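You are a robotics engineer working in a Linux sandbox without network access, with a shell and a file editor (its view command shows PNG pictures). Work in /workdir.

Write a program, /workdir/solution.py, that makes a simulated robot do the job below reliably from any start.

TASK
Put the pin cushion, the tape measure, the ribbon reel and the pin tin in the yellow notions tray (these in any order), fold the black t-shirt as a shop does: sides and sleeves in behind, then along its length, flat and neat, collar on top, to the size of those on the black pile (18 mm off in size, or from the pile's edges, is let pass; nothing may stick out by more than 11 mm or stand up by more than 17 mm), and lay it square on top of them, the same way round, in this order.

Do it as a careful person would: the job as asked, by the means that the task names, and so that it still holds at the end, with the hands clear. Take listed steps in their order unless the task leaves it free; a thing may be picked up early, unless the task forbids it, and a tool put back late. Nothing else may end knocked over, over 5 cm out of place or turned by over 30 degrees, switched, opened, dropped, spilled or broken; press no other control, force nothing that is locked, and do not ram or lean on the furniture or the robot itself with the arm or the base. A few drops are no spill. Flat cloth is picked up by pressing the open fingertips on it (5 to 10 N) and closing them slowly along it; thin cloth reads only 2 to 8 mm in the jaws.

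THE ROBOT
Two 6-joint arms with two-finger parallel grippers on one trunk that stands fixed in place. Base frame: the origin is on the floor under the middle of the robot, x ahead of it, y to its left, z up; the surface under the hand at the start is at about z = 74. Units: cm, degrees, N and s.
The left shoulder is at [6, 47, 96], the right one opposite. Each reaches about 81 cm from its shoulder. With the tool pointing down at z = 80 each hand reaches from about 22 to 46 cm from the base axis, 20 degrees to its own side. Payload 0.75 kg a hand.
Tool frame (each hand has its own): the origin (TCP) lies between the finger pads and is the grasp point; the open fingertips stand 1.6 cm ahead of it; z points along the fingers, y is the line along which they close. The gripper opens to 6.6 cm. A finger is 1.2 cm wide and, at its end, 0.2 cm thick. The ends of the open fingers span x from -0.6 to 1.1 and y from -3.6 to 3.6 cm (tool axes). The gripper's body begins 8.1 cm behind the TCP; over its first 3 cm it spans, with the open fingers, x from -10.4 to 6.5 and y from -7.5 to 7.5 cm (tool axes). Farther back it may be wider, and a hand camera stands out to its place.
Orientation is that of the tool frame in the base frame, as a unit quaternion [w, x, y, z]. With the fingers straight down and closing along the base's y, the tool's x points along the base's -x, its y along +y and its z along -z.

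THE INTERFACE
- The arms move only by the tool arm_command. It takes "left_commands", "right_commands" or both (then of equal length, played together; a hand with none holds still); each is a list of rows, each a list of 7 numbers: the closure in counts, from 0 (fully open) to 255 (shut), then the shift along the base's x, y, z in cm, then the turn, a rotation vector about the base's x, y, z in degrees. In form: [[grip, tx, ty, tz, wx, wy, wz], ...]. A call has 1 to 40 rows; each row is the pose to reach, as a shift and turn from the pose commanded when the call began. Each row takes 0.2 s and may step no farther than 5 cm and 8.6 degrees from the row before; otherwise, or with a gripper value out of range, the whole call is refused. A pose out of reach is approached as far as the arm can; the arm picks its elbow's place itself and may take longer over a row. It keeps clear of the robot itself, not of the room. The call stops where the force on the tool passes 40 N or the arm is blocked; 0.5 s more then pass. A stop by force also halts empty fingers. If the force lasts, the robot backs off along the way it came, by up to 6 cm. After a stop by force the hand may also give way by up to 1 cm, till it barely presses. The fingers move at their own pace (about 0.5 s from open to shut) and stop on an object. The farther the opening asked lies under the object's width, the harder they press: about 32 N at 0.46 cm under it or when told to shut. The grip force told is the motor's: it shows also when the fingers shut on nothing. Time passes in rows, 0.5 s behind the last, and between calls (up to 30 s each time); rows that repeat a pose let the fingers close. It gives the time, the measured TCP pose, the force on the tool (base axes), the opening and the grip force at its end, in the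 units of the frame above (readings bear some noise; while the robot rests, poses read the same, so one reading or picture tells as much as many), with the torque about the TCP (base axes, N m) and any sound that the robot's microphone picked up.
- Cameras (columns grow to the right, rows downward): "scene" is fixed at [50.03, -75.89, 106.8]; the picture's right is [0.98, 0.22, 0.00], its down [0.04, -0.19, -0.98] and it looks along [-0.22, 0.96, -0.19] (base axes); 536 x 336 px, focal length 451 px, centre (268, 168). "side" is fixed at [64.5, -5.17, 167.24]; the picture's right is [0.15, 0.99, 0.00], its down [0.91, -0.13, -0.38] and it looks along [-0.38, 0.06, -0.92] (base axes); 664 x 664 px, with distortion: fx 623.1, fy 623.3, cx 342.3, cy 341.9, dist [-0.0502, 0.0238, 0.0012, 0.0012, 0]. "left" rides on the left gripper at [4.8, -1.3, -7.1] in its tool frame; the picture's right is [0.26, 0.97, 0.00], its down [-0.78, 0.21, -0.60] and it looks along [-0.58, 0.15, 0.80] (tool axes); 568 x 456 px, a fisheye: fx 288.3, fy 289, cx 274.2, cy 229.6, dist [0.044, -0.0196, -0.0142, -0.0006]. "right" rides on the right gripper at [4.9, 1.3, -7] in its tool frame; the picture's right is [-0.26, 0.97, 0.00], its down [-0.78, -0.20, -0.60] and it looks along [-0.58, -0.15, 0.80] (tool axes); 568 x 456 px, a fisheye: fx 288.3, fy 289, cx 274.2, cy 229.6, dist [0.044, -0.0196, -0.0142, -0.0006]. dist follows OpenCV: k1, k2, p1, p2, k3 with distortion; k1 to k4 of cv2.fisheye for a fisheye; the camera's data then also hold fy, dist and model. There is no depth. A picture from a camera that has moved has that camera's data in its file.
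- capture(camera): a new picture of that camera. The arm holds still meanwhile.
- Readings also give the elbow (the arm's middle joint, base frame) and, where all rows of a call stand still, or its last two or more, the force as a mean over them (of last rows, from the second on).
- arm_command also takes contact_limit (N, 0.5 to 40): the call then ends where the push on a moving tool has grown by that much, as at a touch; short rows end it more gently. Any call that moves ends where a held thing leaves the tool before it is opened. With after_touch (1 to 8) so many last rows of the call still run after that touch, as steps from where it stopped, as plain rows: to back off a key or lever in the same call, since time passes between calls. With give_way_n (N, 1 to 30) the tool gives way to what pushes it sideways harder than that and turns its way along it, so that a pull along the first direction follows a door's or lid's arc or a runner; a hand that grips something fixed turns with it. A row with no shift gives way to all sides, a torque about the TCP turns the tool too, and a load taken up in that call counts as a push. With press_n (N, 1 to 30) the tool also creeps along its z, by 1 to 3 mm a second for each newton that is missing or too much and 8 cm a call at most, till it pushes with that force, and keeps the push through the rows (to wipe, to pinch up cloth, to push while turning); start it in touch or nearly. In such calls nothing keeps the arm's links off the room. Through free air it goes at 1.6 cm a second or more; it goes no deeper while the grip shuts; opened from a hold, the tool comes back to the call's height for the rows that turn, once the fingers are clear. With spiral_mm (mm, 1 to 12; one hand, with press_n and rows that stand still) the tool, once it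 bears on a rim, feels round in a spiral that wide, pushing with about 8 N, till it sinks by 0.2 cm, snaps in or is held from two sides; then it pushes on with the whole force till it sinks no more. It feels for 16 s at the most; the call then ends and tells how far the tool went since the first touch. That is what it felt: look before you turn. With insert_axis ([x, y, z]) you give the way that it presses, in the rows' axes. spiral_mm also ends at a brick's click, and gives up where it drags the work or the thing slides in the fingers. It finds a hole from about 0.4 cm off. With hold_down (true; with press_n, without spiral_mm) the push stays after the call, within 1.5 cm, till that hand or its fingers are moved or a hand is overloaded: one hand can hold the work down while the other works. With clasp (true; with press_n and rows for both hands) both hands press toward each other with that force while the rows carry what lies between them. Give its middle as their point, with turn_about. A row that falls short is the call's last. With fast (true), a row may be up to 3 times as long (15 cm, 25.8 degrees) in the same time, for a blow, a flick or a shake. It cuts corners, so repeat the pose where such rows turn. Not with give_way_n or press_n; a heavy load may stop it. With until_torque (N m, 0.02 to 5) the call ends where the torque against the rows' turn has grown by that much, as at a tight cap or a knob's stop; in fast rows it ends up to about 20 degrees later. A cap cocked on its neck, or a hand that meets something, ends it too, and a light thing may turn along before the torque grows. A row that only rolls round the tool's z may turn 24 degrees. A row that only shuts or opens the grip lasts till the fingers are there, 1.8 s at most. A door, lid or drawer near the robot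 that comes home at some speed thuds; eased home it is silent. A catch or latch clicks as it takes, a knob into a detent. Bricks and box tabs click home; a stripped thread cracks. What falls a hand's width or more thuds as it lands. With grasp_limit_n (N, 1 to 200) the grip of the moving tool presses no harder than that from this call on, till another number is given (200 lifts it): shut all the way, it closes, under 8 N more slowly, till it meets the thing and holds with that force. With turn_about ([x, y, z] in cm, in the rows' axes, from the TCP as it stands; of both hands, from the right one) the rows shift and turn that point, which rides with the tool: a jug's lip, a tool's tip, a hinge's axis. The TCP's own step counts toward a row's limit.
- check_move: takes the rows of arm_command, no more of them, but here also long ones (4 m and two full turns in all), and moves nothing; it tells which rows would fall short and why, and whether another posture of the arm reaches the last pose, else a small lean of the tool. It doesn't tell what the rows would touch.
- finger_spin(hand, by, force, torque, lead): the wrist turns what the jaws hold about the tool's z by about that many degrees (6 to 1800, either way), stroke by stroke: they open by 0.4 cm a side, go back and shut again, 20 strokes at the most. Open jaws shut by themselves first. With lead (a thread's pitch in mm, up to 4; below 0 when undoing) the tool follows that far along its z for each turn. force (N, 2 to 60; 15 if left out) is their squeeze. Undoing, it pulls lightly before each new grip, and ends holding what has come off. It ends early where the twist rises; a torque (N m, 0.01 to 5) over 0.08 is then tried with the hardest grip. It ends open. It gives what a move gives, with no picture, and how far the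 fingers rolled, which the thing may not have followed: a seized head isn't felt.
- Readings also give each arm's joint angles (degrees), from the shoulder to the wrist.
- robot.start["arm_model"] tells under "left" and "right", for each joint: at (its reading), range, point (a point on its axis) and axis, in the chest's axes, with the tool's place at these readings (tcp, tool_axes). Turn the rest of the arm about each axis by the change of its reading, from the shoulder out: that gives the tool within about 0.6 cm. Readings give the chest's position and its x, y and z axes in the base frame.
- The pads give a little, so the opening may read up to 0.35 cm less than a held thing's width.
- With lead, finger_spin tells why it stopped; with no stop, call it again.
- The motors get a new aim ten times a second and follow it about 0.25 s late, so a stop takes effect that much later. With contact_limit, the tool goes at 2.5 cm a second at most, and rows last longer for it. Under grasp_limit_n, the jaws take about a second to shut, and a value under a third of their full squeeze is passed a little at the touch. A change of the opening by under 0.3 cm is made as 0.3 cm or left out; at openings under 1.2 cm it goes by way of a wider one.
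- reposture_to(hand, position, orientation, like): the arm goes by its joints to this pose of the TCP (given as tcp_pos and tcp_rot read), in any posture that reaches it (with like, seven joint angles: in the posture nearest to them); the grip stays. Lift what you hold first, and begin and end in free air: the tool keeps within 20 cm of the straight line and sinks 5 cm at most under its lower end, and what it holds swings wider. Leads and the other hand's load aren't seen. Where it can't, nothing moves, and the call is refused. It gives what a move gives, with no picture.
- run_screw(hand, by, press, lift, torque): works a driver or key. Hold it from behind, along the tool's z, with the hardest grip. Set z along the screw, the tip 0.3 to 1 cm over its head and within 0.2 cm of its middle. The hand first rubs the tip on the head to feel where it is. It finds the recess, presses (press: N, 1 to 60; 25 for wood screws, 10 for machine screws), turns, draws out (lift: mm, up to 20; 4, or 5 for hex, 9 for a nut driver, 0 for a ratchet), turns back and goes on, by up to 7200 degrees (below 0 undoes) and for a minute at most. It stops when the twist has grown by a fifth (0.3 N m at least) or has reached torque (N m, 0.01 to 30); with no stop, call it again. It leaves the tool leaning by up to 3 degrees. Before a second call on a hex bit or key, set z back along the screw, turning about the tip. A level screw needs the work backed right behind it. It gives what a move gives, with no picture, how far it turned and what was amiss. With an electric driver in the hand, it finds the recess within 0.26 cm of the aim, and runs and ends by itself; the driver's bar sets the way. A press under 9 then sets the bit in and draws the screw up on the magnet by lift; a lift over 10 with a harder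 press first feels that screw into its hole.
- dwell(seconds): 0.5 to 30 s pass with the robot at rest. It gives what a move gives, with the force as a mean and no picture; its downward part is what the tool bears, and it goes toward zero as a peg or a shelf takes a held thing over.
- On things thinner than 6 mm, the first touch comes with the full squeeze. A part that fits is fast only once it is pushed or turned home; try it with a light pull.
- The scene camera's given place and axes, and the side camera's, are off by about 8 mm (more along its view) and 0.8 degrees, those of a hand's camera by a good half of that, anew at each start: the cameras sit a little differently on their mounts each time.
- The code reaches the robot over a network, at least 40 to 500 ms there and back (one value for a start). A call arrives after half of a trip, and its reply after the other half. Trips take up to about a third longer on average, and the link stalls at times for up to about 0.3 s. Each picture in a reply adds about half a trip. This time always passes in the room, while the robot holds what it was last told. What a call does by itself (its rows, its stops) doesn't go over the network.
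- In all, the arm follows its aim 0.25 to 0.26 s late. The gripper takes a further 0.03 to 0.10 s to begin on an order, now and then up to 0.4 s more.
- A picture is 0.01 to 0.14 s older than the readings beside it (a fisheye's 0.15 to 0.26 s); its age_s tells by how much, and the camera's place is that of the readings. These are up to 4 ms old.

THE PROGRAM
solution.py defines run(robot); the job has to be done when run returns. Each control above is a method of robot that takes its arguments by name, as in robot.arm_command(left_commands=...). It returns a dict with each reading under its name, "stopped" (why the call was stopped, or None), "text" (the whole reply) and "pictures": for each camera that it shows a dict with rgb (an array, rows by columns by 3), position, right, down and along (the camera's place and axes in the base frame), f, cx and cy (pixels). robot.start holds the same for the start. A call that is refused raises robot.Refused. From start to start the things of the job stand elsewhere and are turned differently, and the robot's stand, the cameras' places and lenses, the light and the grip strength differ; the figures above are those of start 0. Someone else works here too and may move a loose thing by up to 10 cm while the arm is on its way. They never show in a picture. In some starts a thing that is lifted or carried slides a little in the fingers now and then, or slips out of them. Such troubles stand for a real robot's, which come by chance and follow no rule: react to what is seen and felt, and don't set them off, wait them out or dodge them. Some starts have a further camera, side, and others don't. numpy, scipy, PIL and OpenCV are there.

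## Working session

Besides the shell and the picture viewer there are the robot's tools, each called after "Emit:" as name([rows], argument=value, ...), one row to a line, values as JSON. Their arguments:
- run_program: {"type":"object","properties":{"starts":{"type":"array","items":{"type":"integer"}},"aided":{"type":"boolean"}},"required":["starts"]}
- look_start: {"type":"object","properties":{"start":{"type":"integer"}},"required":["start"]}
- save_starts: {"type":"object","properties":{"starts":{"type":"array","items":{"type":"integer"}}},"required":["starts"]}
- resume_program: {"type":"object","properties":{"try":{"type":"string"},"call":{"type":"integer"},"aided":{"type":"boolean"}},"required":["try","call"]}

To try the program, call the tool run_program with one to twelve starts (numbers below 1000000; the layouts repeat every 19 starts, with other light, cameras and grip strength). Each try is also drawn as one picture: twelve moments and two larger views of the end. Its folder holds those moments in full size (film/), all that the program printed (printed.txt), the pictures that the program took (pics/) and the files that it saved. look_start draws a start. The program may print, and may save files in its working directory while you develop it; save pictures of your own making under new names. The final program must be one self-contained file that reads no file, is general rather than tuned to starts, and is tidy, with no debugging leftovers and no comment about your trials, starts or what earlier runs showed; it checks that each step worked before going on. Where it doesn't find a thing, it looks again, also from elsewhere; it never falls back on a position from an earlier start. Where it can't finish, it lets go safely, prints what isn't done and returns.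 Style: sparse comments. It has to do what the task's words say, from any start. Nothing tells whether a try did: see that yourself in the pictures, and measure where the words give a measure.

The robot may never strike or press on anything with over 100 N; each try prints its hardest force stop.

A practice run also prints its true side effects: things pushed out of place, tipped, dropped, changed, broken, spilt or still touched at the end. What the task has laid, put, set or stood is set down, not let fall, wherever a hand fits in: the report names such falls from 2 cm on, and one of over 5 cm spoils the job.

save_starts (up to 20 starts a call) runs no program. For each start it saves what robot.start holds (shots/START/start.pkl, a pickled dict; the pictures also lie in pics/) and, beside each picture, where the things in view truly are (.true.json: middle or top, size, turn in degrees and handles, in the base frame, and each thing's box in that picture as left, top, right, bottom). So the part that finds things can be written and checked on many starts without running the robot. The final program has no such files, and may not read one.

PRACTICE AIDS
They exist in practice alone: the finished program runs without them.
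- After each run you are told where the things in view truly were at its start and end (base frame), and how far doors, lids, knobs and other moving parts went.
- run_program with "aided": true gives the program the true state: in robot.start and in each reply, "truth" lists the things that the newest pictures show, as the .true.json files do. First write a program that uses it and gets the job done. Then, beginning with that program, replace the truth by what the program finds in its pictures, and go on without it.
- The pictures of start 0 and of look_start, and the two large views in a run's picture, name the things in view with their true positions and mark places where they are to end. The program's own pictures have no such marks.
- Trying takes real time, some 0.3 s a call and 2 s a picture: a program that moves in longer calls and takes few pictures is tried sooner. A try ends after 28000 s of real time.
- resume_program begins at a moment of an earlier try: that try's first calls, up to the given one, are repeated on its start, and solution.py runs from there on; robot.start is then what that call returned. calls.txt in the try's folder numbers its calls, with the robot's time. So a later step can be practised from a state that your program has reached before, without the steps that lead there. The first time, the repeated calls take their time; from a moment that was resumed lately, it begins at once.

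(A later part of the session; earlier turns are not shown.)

Emit:
run_program(starts=[2015,2018,2020,2022,2024,2026,2029,2025,2030,2028,2031,2016], aided=true)

```text
start 2015: the program ran to its end; ended at 891 s after 500 calls; force stops 4, the hardest at 40 N; side effects: none; picture: runs/049_start2015/film.png
truly, at the start (base frame, cm): pin cushion middle [52.1, 26.9, 75.6], turned -74.0 degrees; yellow notions tray top [65.8, 16.6, 74.4], turned 86.0 degrees; tape measure middle [50.6, 7.1, 75.0], turned -40.0 degrees; ribbon reel middle [36.3, 27.0, 75.1], turned -54.0 degrees; pin tin middle [30.4, 12.7, 75.0], turned -86.0 degrees; black t-shirt middle [47.7, -14.0, 77.0], its own corners (two of the hem, then the upper outer ends) [[40.9, -9.6, 74.2], [45.7, -16.4, 74.4], [43.8, -21.8, 74.1], [45.3, -3.8, 74.1]], the middle of its top edge [56.2, -19.5, 74.9], 18% lying open; notions tray middle [65.8, 16.6, 75.5], turned -94.0 degrees
truly, at the end (base frame, cm): pin cushion middle [69.9, 12.8, 76.0], turned -63.0 degrees; yellow notions tray top [66.3, 16.4, 74.4], turned 86.0 degrees; tape measure middle [70.3, 20.0, 75.4], turned -4.0 degrees; ribbon reel middle [63.2, 13.5, 75.5], turned -34.0 degrees; pin tin middle [63.5, 20.2, 75.4], turned -8.0 degrees; black t-shirt middle [32.0, 34.3, 76.4], its own corners (two of the hem, then the upper outer ends) [[31.7, 41.7, 79.5], [24.9, 28.5, 74.2], [33.0, 35.5, 77.9], [30.8, 36.3, 79.0]], the middle of its top edge [26.9, 41.4, 76.6], 21% lying open; folded black t-shirt middle [44.5, -55.8, 79.2], turned -96.0 degrees; folded black t-shirt middle [44.9, -56.0, 77.1], turned -95.0 degrees; folded black t-shirt middle [45.0, -55.9, 75.0], turned -95.0 degrees
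Not done: folding the shirt and laying it on the pile (the shirt could not be folded neatly)

start 2018: the program ran to its end; ended at 923 s after 448 calls; force stops 2, the hardest at 40 N; side effects: none; picture: runs/049_start2018/film.png
truly, at the start (base frame, cm): pin cushion middle [43.3, 22.3, 75.6], turned -124.0 degrees; yellow notions tray top [62.5, 7.5, 74.4], turned 89.0 degrees; tape measure middle [36.3, 7.7, 75.0], turned -33.0 degrees; ribbon reel middle [34.8, 20.2, 75.1], turned -114.0 degrees; pin tin middle [47.8, 2.2, 75.0], turned -110.0 degrees; black t-shirt middle [52.1, -31.8, 77.0], its own corners (two of the hem, then the upper outer ends) [[44.0, -32.1, 74.2], [51.8, -34.9, 74.4], [53.4, -40.4, 74.1], [44.2, -24.8, 74.1]], the middle of its top edge [62.3, -31.4, 74.9], 18% lying open; notions tray middle [62.5, 7.5, 75.5], turned -91.0 degrees
truly, at the end (base frame, cm): pin cushion middle [65.9, 4.3, 76.0], turned -93.0 degrees; yellow notions tray top [62.7, 7.2, 74.4], turned 90.0 degrees; tape measure middle [65.8, 11.1, 75.4], turned 17.0 degrees; ribbon reel middle [59.6, 4.0, 75.5], turned -82.0 degrees; pin tin middle [59.4, 10.8, 75.4], turned -93.0 degrees; black t-shirt middle [53.3, -57.2, 81.5], its own corners (two of the hem, then the upper outer ends) [[63.5, -58.8, 81.2], [61.9, -64.2, 81.2], [55.7, -55.8, 81.9], [52.0, -60.1, 80.9]], the middle of its top edge [64.6, -61.9, 80.4], 26% lying open; folded black t-shirt middle [55.6, -58.6, 79.2], turned -107.0 degrees; folded black t-shirt middle [55.8, -58.8, 77.1], turned -108.0 degrees

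start 2020: the program ran to its end; ended at 702 s after 326 calls; force stops 0; side effects: none; picture: runs/049_start2020/film.png
truly, at the start (base frame, cm): pin cushion middle [48.8, 32.9, 75.6], turned -174.0 degrees; yellow notions tray top [64.9, 28.1, 74.4], turned 121.0 degrees; tape measure middle [41.5, 10.9, 75.0], turned -36.0 degrees; ribbon reel middle [31.2, 25.5, 75.1], turned -104.0 degrees; pin tin middle [32.5, 14.0, 75.0], turned -56.0 degrees; black t-shirt middle [56.0, -20.4, 77.0], its own corners (two of the hem, then the upper outer ends) [[47.9, -19.8, 74.2], [55.4, -23.4, 74.4], [56.3, -29.0, 74.1], [48.9, -12.6, 74.1]], the middle of its top edge [66.2, -21.0, 74.9], 18% lying open
truly, at the end (base frame, cm): pin cushion middle [70.3, 26.8, 76.0], turned -134.0 degrees; yellow notions tray top [65.6, 27.9, 74.4], turned 121.0 degrees; tape measure middle [66.7, 32.8, 75.4], turned 37.0 degrees; ribbon reel middle [65.2, 23.6, 75.5], turned -43.0 degrees; pin tin middle [61.2, 29.3, 75.4], turned 27.0 degrees; black t-shirt middle [37.9, -47.0, 81.3], its own corners (two of the hem, then the upper outer ends) [[48.7, -43.0, 80.9], [50.0, -51.5, 81.2], [39.1, -40.2, 81.6], [38.8, -52.7, 81.1]], the middle of its top edge [49.5, -48.1, 81.5], 27% lying open; folded black t-shirt middle [39.6, -45.6, 79.2], turned -89.0 degrees; folded black t-shirt middle [40.2, -45.4, 77.1], turned -88.0 degrees; folded black t-shirt middle [40.3, -45.4, 75.0], turned -88.0 degrees; notions tray middle [65.6, 27.9, 75.5], turned -59.0 degrees

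start 2022: the program ran to its end; ended at 878 s after 424 calls; force stops 2, the hardest at 40 N; side effects: none; picture: runs/049_start2022/film.png
truly, at the start (base frame, cm): pin cushion middle [44.6, 26.8, 75.6], turned -107.0 degrees; yellow notions tray top [62.7, 12.9, 74.4], turned 95.0 degrees; tape measure middle [45.6, 9.7, 75.0], turned -17.0 degrees; ribbon reel middle [42.0, 18.3, 75.1], turned 62.0 degrees; pin tin middle [42.6, 0.4, 75.0], turned -133.0 degrees; black t-shirt middle [57.2, -29.6, 77.0], its own corners (two of the hem, then the upper outer ends) [[49.5, -27.4, 74.2], [56.0, -32.5, 74.4], [55.8, -38.2, 74.1], [52.0, -20.5, 74.1]], the middle of its top edge [67.1, -32.4, 74.9], 18% lying open; notions tray middle [62.7, 12.9, 75.5], turned -85.0 degrees
truly, at the end (base frame, cm): pin cushion middle [68.4, 10.3, 76.0], turned -82.0 degrees; yellow notions tray top [64.8, 12.9, 74.4], turned 95.0 degrees; tape measure middle [67.4, 17.2, 75.4], turned 29.0 degrees; ribbon reel middle [61.8, 9.5, 75.5], turned 94.0 degrees; pin tin middle [60.8, 16.4, 75.4], turned -87.0 degrees; black t-shirt middle [47.9, -3.1, 74.5], its own corners (two of the hem, then the upper outer ends) [[26.8, 16.2, 69.1], [27.8, -17.7, 68.4], [63.4, -20.2, 76.1], [57.7, 1.3, 78.6]], the middle of its top edge [68.8, -1.7, 74.2], 68% lying open
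Not done: folding the shirt and laying it on the pile (the shirt could not be folded neatly)

start 2024: the program ran to its end; ended at 843 s after 405 calls; force stops 1, the hardest at 40 N; side effects: none; picture: runs/049_start2024/film.png
truly, at the start (base frame, cm): pin cushion middle [48.7, 24.2, 75.6], turned -123.0 degrees; yellow notions tray top [66.9, 18.6, 74.4], turned 56.0 degrees; tape measure middle [43.9, 3.9, 75.0], turned -24.0 degrees; ribbon reel middle [36.3, 14.5, 75.1], turned -65.0 degrees; pin tin middle [34.8, 5.1, 75.0], turned -149.0 degrees; black t-shirt middle [51.4, -23.0, 77.0], its own corners (two of the hem, then the upper outer ends) [[43.7, -20.8, 74.2], [50.2, -25.9, 74.4], [50.1, -31.6, 74.1], [46.1, -14.0, 74.1]], the middle of its top edge [61.3, -25.7, 74.9], 18% lying open
truly, at the end (base frame, cm): pin cushion middle [68.2, 13.8, 76.0], turned -143.0 degrees; yellow notions tray top [67.0, 18.3, 74.4], turned 55.0 degrees; tape measure middle [72.1, 19.2, 75.4], turned -13.0 degrees; ribbon reel middle [63.0, 17.4, 75.5], turned -62.0 degrees; pin tin middle [66.4, 23.2, 75.4], turned -128.0 degrees; black t-shirt middle [55.6, -61.9, 81.2], its own corners (two of the hem, then the upper outer ends) [[65.4, -56.2, 81.3], [68.6, -64.4, 81.0], [56.9, -58.0, 81.9], [59.9, -58.0, 81.7]], the middle of its top edge [66.9, -58.8, 80.4], 27% lying open

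start 2026: the program ran to its end; ended at 1246 s after 548 calls; force stops 1, the hardest at 40 N; side effects: none; picture: runs/049_start2026/film.png
truly, at the start (base frame, cm): pin cushion middle [39.6, 26.6, 75.6], turned -80.0 degrees; yellow notions tray top [58.1, 24.5, 74.4], turned 63.0 degrees; tape measure middle [30.6, 8.0, 75.0], turned -65.0 degrees; ribbon reel middle [33.3, 19.4, 75.1], turned -96.0 degrees; pin tin middle [41.5, 5.8, 75.0], turned -83.0 degrees; black t-shirt middle [51.2, -27.8, 77.0], its own corners (two of the hem, then the upper outer ends) [[43.7, -25.1, 74.2], [49.9, -30.5, 74.4], [49.3, -36.2, 74.1], [46.5, -18.4, 74.1]], the middle of its top edge [60.9, -31.1, 74.9], 18% lying open; notions tray middle [58.1, 24.5, 75.5], turned -117.0 degrees
truly, at the end (base frame, cm): pin cushion middle [60.6, 20.4, 76.0], turned -104.0 degrees; yellow notions tray top [58.5, 24.8, 74.4], turned 63.0 degrees; tape measure middle [63.4, 26.6, 75.4], turned -36.0 degrees; ribbon reel middle [54.5, 23.3, 75.5], turned -87.0 degrees; pin tin middle [57.4, 29.4, 75.4], turned -30.0 degrees; black t-shirt middle [44.8, -65.2, 81.3], its own corners (two of the hem, then the upper outer ends) [[52.4, -57.6, 80.8], [57.7, -63.4, 81.8], [44.6, -65.6, 81.7], [44.0, -63.0, 82.4]], the middle of its top edge [55.2, -59.2, 81.0], 28% lying open; notions tray middle [58.5, 24.8, 75.5], turned -117.0 degrees; folded black t-shirt middle [45.8, -63.7, 79.2], turned -61.0 degrees; folded black t-shirt middle [45.9, -63.3, 77.1], turned -62.0 degrees; folded black t-shirt middle [45.9, -63.2, 75.0], turned -62.0 degrees

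start 2029: the program ran to its end; ended at 936 s after 429 calls; force stops 1, the hardest at 40 N; side effects: none; picture: runs/049_start2029/film.png
truly, at the start (base frame, cm): pin cushion middle [33.7, 22.6, 75.6], turned -94.0 degrees; yellow notions tray top [61.4, 16.3, 74.4], turned 113.0 degrees; tape measure middle [41.5, 24.4, 75.0], turned -9.0 degrees; ribbon reel middle [45.3, 38.1, 75.1], turned -70.0 degrees; pin tin middle [36.1, 15.4, 75.0], turned 12.0 degrees; black t-shirt middle [54.7, -13.5, 77.0], its own corners (two of the hem, then the upper outer ends) [[47.1, -11.1, 74.2], [53.5, -16.3, 74.4], [53.1, -22.0, 74.1], [49.6, -4.3, 74.1]], the middle of its top edge [64.5, -16.5, 74.9], 18% lying open; notions tray middle [61.4, 16.3, 75.5], turned -67.0 degrees
truly, at the end (base frame, cm): pin cushion middle [66.8, 14.5, 76.0], turned -39.0 degrees; yellow notions tray top [62.3, 16.0, 74.4], turned 113.0 degrees; tape measure middle [64.1, 21.0, 75.4], turned 42.0 degrees; ribbon reel middle [60.7, 11.7, 75.5], turned -46.0 degrees; pin tin middle [58.2, 18.3, 75.4], turned 110.0 degrees; black t-shirt middle [32.8, 42.0, 76.0], its own corners (two of the hem, then the upper outer ends) [[33.8, 25.2, 75.2], [27.9, 23.3, 70.6], [36.3, 46.7, 76.4], [39.1, 45.7, 76.2]], the middle of its top edge [40.7, 49.2, 74.6], 21% lying open; folded black t-shirt middle [59.0, -54.6, 79.2], turned -98.0 degrees; folded black t-shirt middle [59.7, -55.0, 77.1], turned -97.0 degrees
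Not done: folding the shirt and laying it on the pile (the shirt could not be folded neatly)

start 2025: the program ran to its end; ended at 808 s after 363 calls; force stops 0; side effects: none; picture: runs/049_start2025/film.png
truly, at the start (base frame, cm): pin cushion middle [49.1, 27.0, 75.6], turned -77.0 degrees; yellow notions tray top [64.6, 17.7, 74.4], turned 106.0 degrees; tape measure middle [35.7, 10.1, 75.0], turned -7.0 degrees; ribbon reel middle [38.5, 23.8, 75.1], turned -91.0 degrees; pin tin middle [46.7, 4.4, 75.0], turned -7.0 degrees; black t-shirt middle [57.9, -27.8, 77.0], its own corners (two of the hem, then the upper outer ends) [[50.3, -25.1, 74.2], [56.6, -30.5, 74.4], [56.0, -36.2, 74.1], [53.1, -18.4, 74.1]], the middle of its top edge [67.6, -31.1, 74.9], 17% lying open
truly, at the end (base frame, cm): pin cushion middle [70.2, 15.9, 76.0], turned -44.0 degrees; yellow notions tray top [65.2, 17.7, 74.4], turned 105.0 degrees; tape measure middle [67.7, 22.3, 75.4], turned 56.0 degrees; ribbon reel middle [63.4, 13.7, 75.5], turned -50.0 degrees; pin tin middle [61.2, 20.3, 75.4], turned 11.0 degrees; black t-shirt middle [48.8, -65.3, 81.4], its own corners (two of the hem, then the upper outer ends) [[59.3, -63.9, 80.9], [58.8, -70.2, 81.1], [49.9, -60.3, 81.6], [48.2, -70.2, 81.1]], the middle of its top edge [59.9, -67.0, 80.7], 26% lying open

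start 2030: the program ran to its end; ended at 1039 s after 479 calls; force stops 0; side effects: none; picture: runs/049_start2030/film.png
truly, at the start (base frame, cm): pin cushion middle [50.9, 27.4, 75.6], turned -80.0 degrees; yellow notions tray top [68.5, 17.7, 74.4], turned 123.0 degrees; tape measure middle [45.3, 17.7, 75.0], turned -6.0 degrees; ribbon reel middle [40.3, 31.6, 75.1], turned -85.0 degrees; pin tin middle [47.5, 10.4, 75.0], turned -79.0 degrees; black t-shirt middle [57.8, -22.8, 77.0], its own corners (two of the hem, then the upper outer ends) [[50.5, -19.6, 74.2], [56.3, -25.5, 74.4], [55.3, -31.1, 74.1], [53.7, -13.2, 74.1]], the middle of its top edge [67.3, -26.8, 74.9], 18% lying open; notions tray middle [68.5, 17.7, 75.5], turned -57.0 degrees
truly, at the end (base frame, cm): pin cushion middle [73.6, 17.4, 76.0], turned -29.0 degrees; yellow notions tray top [69.0, 17.6, 74.4], turned 125.0 degrees; tape measure middle [69.4, 22.8, 75.4], turned 65.0 degrees; ribbon reel middle [68.9, 13.2, 75.5], turned -37.0 degrees; pin tin middle [64.5, 18.6, 75.4], turned 32.0 degrees; black t-shirt middle [59.8, -56.1, 81.3], its own corners (two of the hem, then the upper outer ends) [[70.7, -57.9, 80.9], [69.1, -63.9, 81.8], [64.5, -51.0, 81.8], [57.3, -63.5, 81.1]], the middle of its top edge [69.6, -63.1, 82.2], 25% lying open

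start 2028: the program ran to its end; ended at 1187 s after 438 calls; force stops 1, the hardest at 40 N; side effects: fold pile was pushed out of place; picture: runs/049_start2028/film.png
truly, at the start (base frame, cm): pin cushion middle [45.4, 21.3, 75.6], turned -101.0 degrees; yellow notions tray top [65.9, 19.9, 74.4], turned 82.0 degrees; tape measure middle [39.8, 12.6, 75.0], turned 60.0 degrees; ribbon reel middle [35.5, 27.9, 75.1], turned -14.0 degrees; pin tin middle [48.3, 2.0, 75.0], turned -127.0 degrees; black t-shirt middle [59.5, -19.9, 77.0], its own corners (two of the hem, then the upper outer ends) [[51.8, -17.7, 74.2], [58.3, -22.8, 74.4], [58.2, -28.5, 74.1], [54.2, -10.9, 74.1]], the middle of its top edge [69.4, -22.6, 74.9], 18% lying open
truly, at the end (base frame, cm): pin cushion middle [69.8, 16.0, 76.0], turned -83.0 degrees; yellow notions tray top [66.6, 19.7, 74.4], turned 82.0 degrees; tape measure middle [70.3, 23.0, 75.4], turned 99.0 degrees; ribbon reel middle [63.1, 16.7, 75.5], turned 2.0 degrees; pin tin middle [63.7, 23.5, 75.4], turned -101.0 degrees; black t-shirt middle [67.2, 0.3, 75.2], its own corners (two of the hem, then the upper outer ends) [[56.6, 2.6, 74.4], [56.1, -4.3, 74.6], [64.8, 2.2, 75.2], [63.7, 1.2, 75.1]], the middle of its top edge [54.9, -0.2, 74.2], 27% lying open
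Not done: folding the shirt and laying it on the pile (the pile could not be slid within reach)
Not done: putting the pile back (the pile is not to be seen)
Not done: finding the things, and all that follows (the pile is not to be seen)

start 2031: the program ran to its end; ended at 1157 s after 529 calls; force stops 1, the hardest at 40 N; side effects: none; picture: runs/049_start2031/film.png
truly, at the start (base frame, cm): pin cushion middle [48.5, 24.6, 75.6], turned -64.0 degrees; yellow notions tray top [64.3, 8.7, 74.4], turned 112.0 degrees; tape measure middle [46.1, 3.0, 75.0], turned 1.0 degrees; ribbon reel middle [36.6, 22.2, 75.1], turned -81.0 degrees; pin tin middle [36.0, 15.0, 75.0], turned -96.0 degrees; black t-shirt middle [52.7, -23.0, 77.0], its own corners (two of the hem, then the upper outer ends) [[45.1, -20.4, 74.2], [51.4, -25.8, 74.4], [51.0, -31.5, 74.1], [47.8, -13.7, 74.1]], the middle of its top edge [62.5, -26.1, 74.9], 18% lying open; notions tray middle [64.3, 8.7, 75.5], turned -68.0 degrees
truly, at the end (base frame, cm): pin cushion middle [69.2, 7.7, 76.0], turned -20.0 degrees; yellow notions tray top [65.1, 8.4, 74.4], turned 114.0 degrees; tape measure middle [65.0, 13.7, 75.4], turned 76.0 degrees; ribbon reel middle [63.8, 4.5, 75.5], turned -18.0 degrees; pin tin middle [60.7, 10.5, 75.4], turned -67.0 degrees; black t-shirt middle [58.9, -60.6, 81.3], its own corners (two of the hem, then the upper outer ends) [[70.2, -55.1, 81.1], [69.0, -65.0, 81.2], [60.5, -55.9, 81.1], [61.1, -66.5, 81.2]], the middle of its top edge [68.9, -61.2, 83.1], 28% lying open

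start 2016: the program ran to its end; ended at 787 s after 393 calls; force stops 0; side effects: none; picture: runs/049_start2016/film.png
truly, at the start (base frame, cm): pin cushion middle [42.5, 35.1, 75.6], turned -86.0 degrees; yellow notions tray top [59.3, 21.1, 74.4], turned 58.0 degrees; tape measure middle [42.1, 15.5, 75.0], turned -54.0 degrees; ribbon reel middle [37.0, 26.9, 75.1], turned -101.0 degrees; pin tin middle [30.9, 17.5, 75.0], turned -132.0 degrees; black t-shirt middle [54.2, -8.5, 77.0], its own corners (two of the hem, then the upper outer ends) [[46.5, -6.2, 74.2], [53.0, -11.3, 74.4], [52.7, -17.0, 74.1], [49.0, 0.6, 74.1]], the middle of its top edge [64.0, -11.4, 74.9], 18% lying open; notions tray middle [59.3, 21.1, 75.5], turned -122.0 degrees
truly, at the end (base frame, cm): pin cushion middle [60.8, 16.2, 76.0], turned -100.0 degrees; yellow notions tray top [59.4, 20.8, 74.4], turned 57.0 degrees; tape measure middle [65.0, 21.8, 75.4], turned -48.0 degrees; ribbon reel middle [55.6, 19.4, 75.5], turned -111.0 degrees; pin tin middle [59.1, 25.4, 75.4], turned -127.0 degrees; black t-shirt middle [39.9, -56.0, 81.3], its own corners (two of the hem, then the upper outer ends) [[49.5, -53.0, 81.6], [50.3, -61.2, 81.7], [42.7, -52.8, 82.1], [41.3, -58.9, 80.7]], the middle of its top edge [51.9, -54.5, 80.4], 27% lying open; folded black t-shirt middle [41.7, -54.8, 79.2], turned -83.0 degrees; folded black t-shirt middle [42.2, -54.3, 77.1], turned -83.0 degrees; folded black t-shirt middle [42.3, -54.4, 75.0], turned -84.0 degrees; notions tray middle [59.4, 20.8, 75.5], turned -123.0 degrees
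```

```bash
cd /workdir; cp -r dev tmp/dev_049; for r in runs/049_start*; do echo "== $r"; grep -h " STEP\| FLAT\| SLIP\| FAILED\| ONPILE\| TAKE\| STRIP \| AHEAD\|TEXT\| table " $r/log.txt | sed 's/stops so far: [0-9]*, //; s/(the readings are from.*//' | cut -c1-110 | awk '{if ($0 ~ /STEP/) {n++} else {if (n) print "  STEP x" n; n=0; print}} END {if (n) print "  STEP x" n}'; done
```

```text
== runs/049_start2015
[  67] table 23.25 45.75 pile [43.85, -57.2, 0.0] tray [[65.64, 16.51], -3.81]
  STEP x5
[1322] FLAT
[1716] AHEAD [0.7, 0.0]
[1955] STRIP [52.65, -0.07] 2.6 49.39 20.16 {'left': -24.7, 'right': -24.26} [[9.8, 10.0, 10.1, 10.0, 10.2, 10
[2257] TEXT ['the hardest at 40 N', 'stopped in row 17 (right hand): the force on the tool passed its limit at
[3194] TEXT ['the hardest at 40 N', 'stopped in row 3 (left hand): the force on the tool passed its limit at 4
[3210] TAKE missed [6.56, 6.6]
[3257] TAKE missed [0.61, 0.39]
[3315] TEXT ['the hardest at 40 N', 'stopped in row 2 (right hand): the force on the tool passed its limit at 
[3324] TAKE missed [6.6, 6.59]
[3371] TAKE missed [0.65, 0.37]
[3394] SLIP the folded shirt could not be taken up
  STEP x1
[4490] TEXT ['right hand out of reach, approached as far as the arm can: row 13 (row 13: joint 2 at its end (1
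[4516] TEXT ['right hand out of reach, approached as far as the arm can: row 1 (row 1: joint 2 at its end (1 i
[4553] TEXT ['the hardest at 40 N']
[4660] TEXT ['right hand out of reach, approached as far as the arm can: row 13 (row 13: joint 2 at its end (1
[4680] TEXT ['right hand out of reach, approached as far as the arm can: row 1 (row 1: joint 2 at its end (1 i
[4822] TEXT ['right hand out of reach, approached as far as the arm can: row 13 (row 13: joint 2 at its end (1
[4843] TEXT ['right hand out of reach, approached as far as the arm can: row 1 (row 1: joint 2 at its end (1 i
[4882] TEXT ['the hardest at 40 N']
[4931] SLIP the shirt's lowest point could not be pinched
  STEP x1
[5111] TEXT ['right hand out of reach, approached as far as the arm can: row 12 (row 12: joint 2 at its end (1
[5123] TEXT ['right hand out of reach, approached as far as the arm can: row 1 (row 1: joint 2 at its end (1 i
[5156] TEXT ['the hardest at 40 N']
[5245] TEXT ['right hand out of reach, approached as far as the arm can: row 13 (row 13: joint 2 at its end (1
[5262] TEXT ['right hand out of reach, approached as far as the arm can: row 1 (row 1: joint 2 at its end (1 i
[5294] TEXT ['the hardest at 40 N']
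[5392] TEXT ['right hand out of reach, approached as far as the arm can: row 12 (row 12: joint 2 at its end (1
[5404] TEXT ['right hand out of reach, approached as far as the arm can: row 1 (row 1: joint 2 at its end (1 i
[5437] TEXT ['the hardest at 40 N']
[5486] SLIP the shirt's lowest point could not be pinched
  STEP x1
[5685] TEXT ['right hand out of reach, approached as far as the arm can: row 12 (row 12: joint 2 at its end (1
[5696] TEXT ['right hand out of reach, approached as far as the arm can: row 1 (row 1: joint 2 at its end (1 i
[5725] TEXT ['the hardest at 40 N']
[5824] TEXT ['right hand out of reach, approached as far as the arm can: row 13 (row 13: joint 2 at its end (1
[5838] TEXT ['right hand out of reach, approached as far as the arm can: row 1 (row 1: joint 2 at its end (1 i
[5874] TEXT ['the hardest at 40 N']
[5996] TEXT ['right hand out of reach, approached as far as the arm can: row 12 (row 12: joint 2 at its end (1
[6012] TEXT ['right hand out of reach, approached as far as the arm can: row 1 (row 1: joint 2 at its end (1 i
[6058] TEXT ['the hardest at 40 N']
[6114] SLIP the shirt's lowest point could not be pinched
  STEP x1
[6363] TEXT ['right hand out of reach, approached as far as the arm can: row 12 (row 12: joint 2 at its end (1
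[6371] TEXT ['right hand out of reach, approached as far as the arm can: row 1 (row 1: joint 2 at its end (1 i
[6405] TEXT ['the hardest at 40 N']
[6522] TEXT ['right hand out of reach, approached as far as the arm can: row 13 (row 13: joint 2 at its end (1
[6541] TEXT ['right hand out of reach, approached as far as the arm can: row 1 (row 1: joint 2 at its end (1 i
[6582] TEXT ['the hardest at 40 N']
[6689] TEXT ['right hand out of reach, approached as far as the arm can: row 13 (row 13: joint 2 at its end (1
[6708] TEXT ['right hand out of reach, approached as far as the arm can: row 1 (row 1: joint 2 at its end (1 i
[6742] TEXT ['the hardest at 40 N']
[6796] SLIP the shirt's lowest point could not be pinched
  STEP x1
[6978] TEXT ['right hand out of reach, approached as far as the arm can: row 12 (row 12: joint 2 at its end (1
[6992] TEXT ['right hand out of reach, approached as far as the arm can: row 1 (row 1: joint 2 at its end (1 i
[7022] TEXT ['the hardest at 40 N']
[7092] TEXT ['right hand out of reach, approached as far as the arm can: row 12 (row 12: joint 2 at its end (1
[7100] TEXT ['right hand out of reach, approached as far as the arm can: row 1 (row 1: joint 2 at its end (1 i
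[7129] TEXT ['the hardest at 40 N']
[7201] TEXT ['right hand out of reach, approached as far as the arm can: row 13 (row 13: joint 2 at its end (1
[7216] TEXT ['right hand out of reach, approached as far as the arm can: row 1 (row 1: joint 2 at its end (1 i
[7268] SLIP the shirt's lowest point could not be pinched
  STEP x1
[7395] TEXT ['right hand out of reach, approached as far as the arm can: row 13 (row 13: joint 2 at its end (1
[7402] TEXT ['right hand out of reach, approached as far as the arm can: row 1 (row 1: joint 2 at its end (1 i
[7423] TEXT ['the hardest at 40 N']
[7487] TEXT ['right hand out of reach, approached as far as the arm can: row 12 (row 12: joint 2 at its end (1
[7501] TEXT ['right hand out of reach, approached as far as the arm can: row 1 (row 1: joint 2 at its end (1 i
[7558] TEXT ['the hardest at 40 N']
[7666] TEXT ['right hand out of reach, approached as far as the arm can: row 13 (row 13: joint 2 at its end (1
[7689] TEXT ['right hand out of reach, approached as far as the arm can: row 1 (row 1: joint 2 at its end (1 i
[7722] TEXT ['the hardest at 40 N']
[7771] SLIP the shirt's lowest point could not be pinched
  STEP x1
[7948] TEXT ['right hand out of reach, approached as far as the arm can: row 13 (row 13: joint 2 at its end (1
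[7959] TEXT ['right hand out of reach, approached as far as the arm can: row 1 (row 1: joint 2 at its end (1 i
[7991] TEXT ['the hardest at 40 N']
[8080] TEXT ['right hand out of reach, approached as far as the arm can: row 12 (row 12: joint 2 at its end (1
[8089] TEXT ['right hand out of reach, approached as far as the arm can: row 1 (row 1: joint 2 at its end (1 i
[8120] TEXT ['the hardest at 40 N']
[8206] TEXT ['right hand out of reach, approached as far as the arm can: row 13 (row 13: joint 2 at its end (1
[8223] TEXT ['right hand out of reach, approached as far as the arm can: row 1 (row 1: joint 2 at its end (1 i
[8251] TEXT ['the hardest at 40 N']
[8262] TEXT ['the hardest at 40 N', 'stopped in row 3 (right hand): the force on the tool passed its limit at 
[8262] SLIP the shirt's lowest point could not be pinched
[8369] TEXT ['the hardest at 40 N', "stopped in row 4 (left hand): the force on the tool changed by as much as
[8461] FAILED folding the shirt and laying it on the pile Traceback (most recent call last):
== runs/049_start2016
[  66] table 23.5 45.75 pile [41.62, -56.22, 7.59] tray [[59.34, 21.05], -32.01]
  STEP x4
[1537] TEXT ['left hand out of reach, approached as far as the arm can: row 12 (row 12: joint 2 at its end (1 
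[1539] TEXT ['left hand out of reach, approached as far as the arm can: row 1 (row 1: joint 2 at its end (1 is
[1543] TEXT ['left hand out of reach, approached as far as the arm can: row 1 (row 1: joint 2 at its end (1 is
[1544] TEXT ['left hand out of reach, approached as far as the arm can: row 1 (row 1: joint 2 at its end (1 is
[1548] TEXT ['left hand out of reach, approached as far as the arm can: row 1 (row 1: joint 2 at its end (1 is
[1551] TEXT ['left hand out of reach, approached as far as the arm can: row 1 (row 1: joint 2 at its end (1 is
  STEP x4
[3126] FLAT
[3536] AHEAD [-0.85, 0.0]
[3763] STRIP [51.39, 0.33] 2.22 48.68 19.78 {'left': -24.19, 'right': -24.18} [[9.2, 9.4, 9.8, 10.0, 10.1, 10.
[4782] TAKE -12 [[-8.42, 6.07], [-8.42, -5.95]] [0.73, 0.73]
[5404] ONPILE [-0.89, -0.18] -1.07 [23.11, 20.78] 0.93 [-2.4, -0.31]
== runs/049_start2018
[  65] table 29.0 45.0 pile [56.73, -58.78, -10.89] tray [[63.2, 8.1], 0.0]
  STEP x9
[3393] FLAT
[3852] AHEAD [-0.65, 0.0]
[4050] STRIP [54.55, 0.21] 5.38 48.79 18.74 {'left': -24.3, 'right': -24.04} [[9.2, 9.3, 9.4, 9.4, 9.2, 9.3, 9
[4387] TEXT ['the hardest at 40 N', 'stopped in row 17 (right hand): the force on the tool passed its limit at
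[5082] TEXT ['the hardest at 40 N', 'stopped in row 17 (right hand): the force on the tool passed its limit at
[5246] TAKE -9 [[-8.26, 5.79], [-8.26, -5.62]] [0.75, 0.63]
[6274] ONPILE [-0.45, 0.25] -1.62 [21.24, 20.71] 0.68 [-2.99, -0.18]
== runs/049_start2020
[  73] table 24.0 45.75 pile [40.05, -46.98, 3.69] tray [[65.81, 28.42], 31.76]
  STEP x5
[1498] FLAT
[2032] AHEAD [-0.35, 0.0]
[2322] STRIP [51.9, -0.07] -0.09 48.91 19.47 {'left': -24.16, 'right': -24.14} [[9.5, 9.7, 9.7, 9.7, 9.7, 9.7,
[3510] TAKE -15 [[-7.96, 6.44], [-7.96, -6.2]] [0.44, 0.76]
[4362] ONPILE [-0.44, -0.38] 1.32 [22.48, 20.63] 1.02 [-2.5, -1.98]
== runs/049_start2022
[  74] table 29.0 43.75 pile [60.24, -61.28, -18.44] tray [[63.5, 12.12], 4.67]
  STEP x14
[5017] TEXT ['left hand out of reach, approached as far as the arm can: row 13 (row 13: joint 2 at its end (1 
[5019] TEXT ['left hand out of reach, approached as far as the arm can: row 1 (row 1: joint 2 at its end (1 is
[5022] TEXT ['left hand out of reach, approached as far as the arm can: row 1 (row 1: joint 2 at its end (1 is
[5025] TEXT ['left hand out of reach, approached as far as the arm can: row 1 (row 1: joint 2 at its end (1 is
[5029] TEXT ['left hand out of reach, approached as far as the arm can: row 1 (row 1: joint 2 at its end (1 is
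[5030] TEXT ['left hand out of reach, approached as far as the arm can: row 1 (row 1: joint 2 at its end (1 is
[5034] TEXT []
  STEP x3
[5395] TEXT ['the hardest at 40 N', 'stopped in row 2 (left hand): the force on the tool passed its limit at 4
  STEP x2
[5877] TEXT ['right hand out of reach, approached as far as the arm can: row 13 (row 13: joint 2 at its end (1
[5890] TEXT ['right hand out of reach, approached as far as the arm can: row 1 (row 1: joint 2 at its end (1 i
[5937] TEXT ['the hardest at 40 N']
[6061] TEXT ['right hand out of reach, approached as far as the arm can: row 12 (row 12: joint 2 at its end (1
[6085] TEXT ['right hand out of reach, approached as far as the arm can: row 1 (row 1: joint 2 at its end (1 i
[6127] TEXT ['the hardest at 40 N']
[6245] TEXT ['right hand out of reach, approached as far as the arm can: row 11 (row 11: joint 2 at its end (1
[6267] TEXT ['right hand out of reach, approached as far as the arm can: row 1 (row 1: joint 2 at its end (1 i
[6301] TEXT ['the hardest at 40 N', 'stopped in row 3 (right hand): the arm was blocked; the commanded pose is
[6315] TEXT ['the hardest at 40 N', 'stopped in row 4 (right hand): the force on the tool passed its limit at 
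[6315] SLIP the shirt's lowest point could not be pinched
  STEP x1
[6579] TEXT ['right hand out of reach, approached as far as the arm can: row 1 (row 1: joint 2 at its end (1 i
[6596] TEXT ['right hand out of reach, approached as far as the arm can: row 1 (row 1: joint 2 at its end (1 i
  STEP x2
[7290] TEXT ["left hand out of reach, approached as far as the arm can: row 25 (row 25: the arm would meet the
[7290] SLIP the shirt slipped from the fingers
  STEP x3
[7902] TEXT ["left hand out of reach, approached as far as the arm can: row 25 (row 25: the arm would meet the
[7902] SLIP the shirt slipped from the fingers
[7908] TEXT ["left hand out of reach, approached as far as the arm can: row 1 (row 1: the arm would meet the r
[7970] FAILED folding the shirt and laying it on the pile Traceback (most recent call last):
== runs/049_start2024
[  70] table 28.75 44.0 pile [57.24, -62.14, 15.71] tray [[67.01, 18.75], -34.38]
  STEP x2
[ 620] TEXT ['the hardest at 40 N', 'stopped in row 2 (left hand): the force on the tool passed its limit at 4
  STEP x4
[1874] FLAT
[2450] AHEAD [-0.65, 0.0]
[2711] STRIP [55.0, 0.73] -0.28 48.66 20.13 {'left': -24.04, 'right': -24.26} [[10.2, 10.2, 10.2, 10.2, 9.8, 9
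[3706] TAKE -12 [[-7.97, 6.32], [-7.97, -5.99]] [0.77, 0.7]
[4524] ONPILE [-0.22, -0.52] 1.93 [22.25, 19.94] 0.73 [-2.0, -0.27]
== runs/049_start2025
[  72] table 28.75 43.75 pile [51.29, -67.42, -3.58] tray [[64.33, 17.85], 15.95]
  STEP x9
[3009] FLAT
[3417] AHEAD [-0.65, 0.0]
[3716] STRIP [54.42, 0.54] 3.82 48.69 19.24 {'left': -24.21, 'right': -23.95} [[8.8, 9.4, 9.6, 9.6, 9.8, 9.8, 
[4798] TAKE -12 [[-8.1, 5.88], [-8.1, -5.23]] [0.8, 0.74]
[5458] ONPILE [-0.3, -0.61] 2.46 [21.81, 20.08] 0.96 [-2.37, -0.74]
== runs/049_start2026
[  73] table 23.75 45.75 pile [48.61, -67.0, 29.74] tray [[58.19, 25.38], -26.57]
  STEP x21
[7002] FLAT
[7281] AHEAD [0.0, 0.0]
[7400] STRIP [52.01, 0.11] 0.87 48.93 20.32 {'left': -24.4, 'right': -24.04} [[10.1, 10.2, 10.3, 10.3, 10.4, 1
[8120] TEXT ['the hardest at 40 N', 'stopped in row 20 (right hand): the force on the tool passed its limit at
[8243] TAKE -12 [[-8.12, 6.15], [-8.12, -6.46]] [0.77, 0.62]
[8724] ONPILE [-0.75, -0.18] -1.31 [22.87, 20.79] 0.73 [-3.33, 1.01]
== runs/049_start2028
[  74] table 28.75 44.5 pile [61.38, -73.87, 21.8] tray [[66.27, 20.35], -7.27]
  STEP x3
[1129] TEXT ['the hardest at 40 N', 'stopped in row 2 (left hand): the force on the tool passed its limit at 4
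  STEP x8
[4431] SLIP the shirt slipped from the fingers
  STEP x4
[5273] FLAT
[5633] AHEAD [-0.05, 0.0]
[5819] STRIP [55.2, 0.04] 2.95 49.93 20.06 {'left': -24.77, 'right': -24.67} [[9.6, 10.1, 10.3, 10.2, 10.1, 10
[7416] FAILED folding the shirt and laying it on the pile Traceback (most recent call last):
[7479] TEXT ['right hand out of reach, approached as far as the arm can: row 12 (row 12: joint 2 at its end (1
[7480] TEXT ['right hand out of reach, approached as far as the arm can: row 1 (row 1: joint 2 at its end (1 i
[7483] TEXT ['the hardest at 40 N', 'stopped in row 4 (right hand): the arm was blocked (hand on something out
[7499] FAILED putting the pile back Traceback (most recent call last):
[7635] FAILED finding the things, and all that follows Traceback (most recent call last):
== runs/049_start2029
[  70] table 29.5 45.75 pile [60.18, -56.42, -11.31] tray [[63.04, 16.14], 22.75]
  STEP x3
[1013] TEXT ['the hardest at 40 N', 'stopped in row 2 (right hand): the force on the tool passed its limit at 
  STEP x1
[1450] TEXT ["right hand out of reach, approached as far as the arm can: row 25 (row 25: the arm would meet th
[1450] SLIP the shirt slipped from the fingers
  STEP x4
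[2556] FLAT
[3102] AHEAD [-0.65, 0.0]
[3322] STRIP [55.31, 0.25] 0.66 48.98 19.59 {'left': -24.38, 'right': -23.95} [[9.2, 9.5, 9.9, 9.9, 10.0, 9.7,
[4370] TAKE -12 [[-8.26, 6.12], [-8.26, -5.58]] [0.48, 0.72]
[5089] ONPILE [3.41, 0.12] -1.26 [14.21, 21.43] 2.78 0
[5092] SLIP the shirt does not lie neatly on the pile
  STEP x1
[6401] TEXT ['right hand out of reach, approached as far as the arm can: row 13 (row 13: joint 2 at its end (1
[6414] TEXT ['right hand out of reach, approached as far as the arm can: row 1 (row 1: joint 2 at its end (1 i
[6465] TEXT ['the hardest at 40 N']
[6622] TEXT ['right hand out of reach, approached as far as the arm can: row 12 (row 12: joint 2 at its end (1
[6650] TEXT ['right hand out of reach, approached as far as the arm can: row 1 (row 1: joint 2 at its end (1 i
[6731] TEXT ['the hardest at 40 N']
[6862] TEXT ['right hand out of reach, approached as far as the arm can: row 11 (row 11: joint 2 at its end (1
[6877] TEXT ['right hand out of reach, approached as far as the arm can: row 1 (row 1: joint 2 at its end (1 i
[6931] TEXT ['the hardest at 40 N']
[6985] SLIP the shirt's lowest point could not be pinched
  STEP x1
[7187] TEXT ['right hand out of reach, approached as far as the arm can: row 12 (row 12: joint 2 at its end (1
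[7204] TEXT ['right hand out of reach, approached as far as the arm can: row 1 (row 1: joint 2 at its end (1 i
[7243] TEXT ['the hardest at 40 N']
[7341] TEXT ['right hand out of reach, approached as far as the arm can: row 12 (row 12: joint 2 at its end (1
[7361] TEXT ['right hand out of reach, approached as far as the arm can: row 1 (row 1: joint 2 at its end (1 i
[7399] TEXT ['the hardest at 40 N']
[7489] TEXT ['right hand out of reach, approached as far as the arm can: row 12 (row 12: joint 2 at its end (1
[7505] TEXT ['right hand out of reach, approached as far as the arm can: row 1 (row 1: joint 2 at its end (1 i
[7551] TEXT ['the hardest at 40 N']
[7637] SLIP the shirt's lowest point could not be pinched
  STEP x1
[7893] TEXT ['right hand out of reach, approached as far as the arm can: row 12 (row 12: joint 2 at its end (1
[7912] TEXT ['right hand out of reach, approached as far as the arm can: row 1 (row 1: joint 2 at its end (1 i
[8087] TEXT ['right hand out of reach, approached as far as the arm can: row 13 (row 13: joint 2 at its end (1
[8104] TEXT ['right hand out of reach, approached as far as the arm can: row 1 (row 1: joint 2 at its end (1 i
[8146] TEXT ['the hardest at 40 N']
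[8276] TEXT ['right hand out of reach, approached as far as the arm can: row 13 (row 13: joint 2 at its end (1
[8291] TEXT ['right hand out of reach, approached as far as the arm can: row 1 (row 1: joint 2 at its end (1 i
[8342] TEXT ['the hardest at 40 N']
[8388] SLIP the shirt's lowest point could not be pinched
[8490] TEXT ['the hardest at 40 N', "stopped in row 4 (left hand): the force on the tool changed by as much as
[8569] FAILED folding the shirt and laying it on the pile Traceback (most recent call last):
== runs/049_start2030
[  66] table 34.0 45.75 pile [62.75, -55.55, -25.46] tray [[69.49, 16.81], 32.47]
  STEP x5
[1153] TEXT ['left hand out of reach, approached as far as the arm can: row 12 (row 12: joint 2 at its end (1 
[1164] TEXT ['left hand out of reach, approached as far as the arm can: row 1 (row 1: joint 2 at its end (1 is
[1203] TEXT []
[1282] TEXT ['left hand out of reach, approached as far as the arm can: row 11 (row 11: joint 2 at its end (1 
[1295] TEXT ['left hand out of reach, approached as far as the arm can: row 1 (row 1: joint 2 at its end (1 is
[1326] TEXT []
[1406] TEXT ['left hand out of reach, approached as far as the arm can: row 11 (row 11: joint 2 at its end (1 
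[1423] TEXT ['left hand out of reach, approached as far as the arm can: row 1 (row 1: joint 2 at its end (1 is
[1461] TEXT []
[1502] SLIP the shirt's lowest point could not be pinched
  STEP x8
[4362] FLAT
[4752] AHEAD [-0.35, 0.0]
[4966] STRIP [59.82, 0.21] 0.87 49.63 18.7 {'left': -24.37, 'right': -24.59} [[8.3, 8.9, 9.3, 9.3, 9.4, 9.5, 9
[6017] TAKE -30 [[-8.1, 5.22], [-8.1, -5.71]] [0.65, 0.59]
[6959] ONPILE [-0.16, 0.68] 3.74 [22.8, 20.89] 0.69 [-2.56, -1.01]
== runs/049_start2031
[  71] table 30.25 44.75 pile [62.85, -62.0, 0.0] tray [[66.58, 8.75], -67.17]
  STEP x5
[2080] TEXT ['the hardest at 40 N', 'stopped in row 2 (right hand): the force on the tool passed its limit at 
  STEP x17
[6755] FLAT
[7090] AHEAD [-0.95, 0.0]
[7251] STRIP [55.79, 0.2] 0.81 48.97 19.53 {'left': -24.09, 'right': -24.0} [[9.2, 9.5, 9.6, 9.7, 9.7, 9.8, 10
[8081] TAKE missed [0.4, 0.5]
[8161] TAKE missed [0.42, 0.63]
[8259] TAKE -24 [[-7.73, 3.95], [-7.73, -4.48]] [0.5, 0.63]
[8759] ONPILE [0.07, -0.23] 6.88 [23.48, 21.49] 2.17 [-0.39, -0.79]
```

```bash
cd /workdir; python tmp/top.py 049
```

```text
start2016 313 corners [[-11.5, 9.7], [-12.8, -10.3], [9.2, -11.9], [10.3, 7.5]] hem [[7.9, 1.1], [7.6, -7.2]] neck [10.1 -0.8] mean [-2.  -0.8] top 83.3
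start2018 319 corners [[-10.9, -8.5], [9.0, -9.0], [9.1, 10.2], [-12.8, 10.3]] hem [[7.7, 2.1], [7.6, -3.3]] neck [ 9.4 -0.3] mean [-2.6  0.9] top 83.4
start2020 244 corners [[-11.4, -11.0], [10.0, -11.6], [10.2, 9.3], [-12.0, 9.4]] hem [[9.1, 2.8], [10.2, -5.6]] neck [ 9.8 -2.4] mean [-1.7 -1. ] top 83.1
start2024 276 corners [[-13.2, 9.3], [-11.1, -11.6], [9.5, -11.5], [9.4, 9.5]] hem [[8.8, 3.3], [10.7, -5.2]] neck [10.   0.4] mean [-1.8 -0.7] top 83.2
start2025 291 corners [[-11.2, 8.0], [-10.7, -11.7], [10.4, -10.8], [9.7, 8.8]] hem [[8.6, 1.8], [9.0, -4.5]] neck [ 9.7 -1.2] mean [-1.5 -1.2] top 83.3
start2026 436 corners [[-11.6, 10.8], [-12.0, -10.4], [10.9, -10.6], [10.3, 8.7]] hem [[8.6, 2.0], [10.1, -5.7]] neck [10.2 -0.8] mean [-1.8 -0.6] top 83.2
start2029 285 corners [[-12.3, 9.8], [-11.3, -11.1], [9.4, -10.9], [9.8, 9.8]] hem [[7.3, 2.3], [7.0, -10.1]] neck [10.1  0.7] mean [-2.2 -0.7] top 83.3
start2030 351 corners [[-12.6, 7.3], [-12.5, -11.9], [10.4, -10.5], [8.0, 7.8]] hem [[7.6, 1.1], [9.3, -4.8]] neck [ 9.2 -3.6] mean [-2.5 -2.6] top 83.6
start2031 454 corners [[-10.1, 9.4], [-11.3, -10.8], [10.9, -11.4], [11.9, 9.5]] hem [[10.8, 4.1], [9.7, -5.9]] neck [ 9.6 -2. ] mean [-0.4 -1.6] top 84.8
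```

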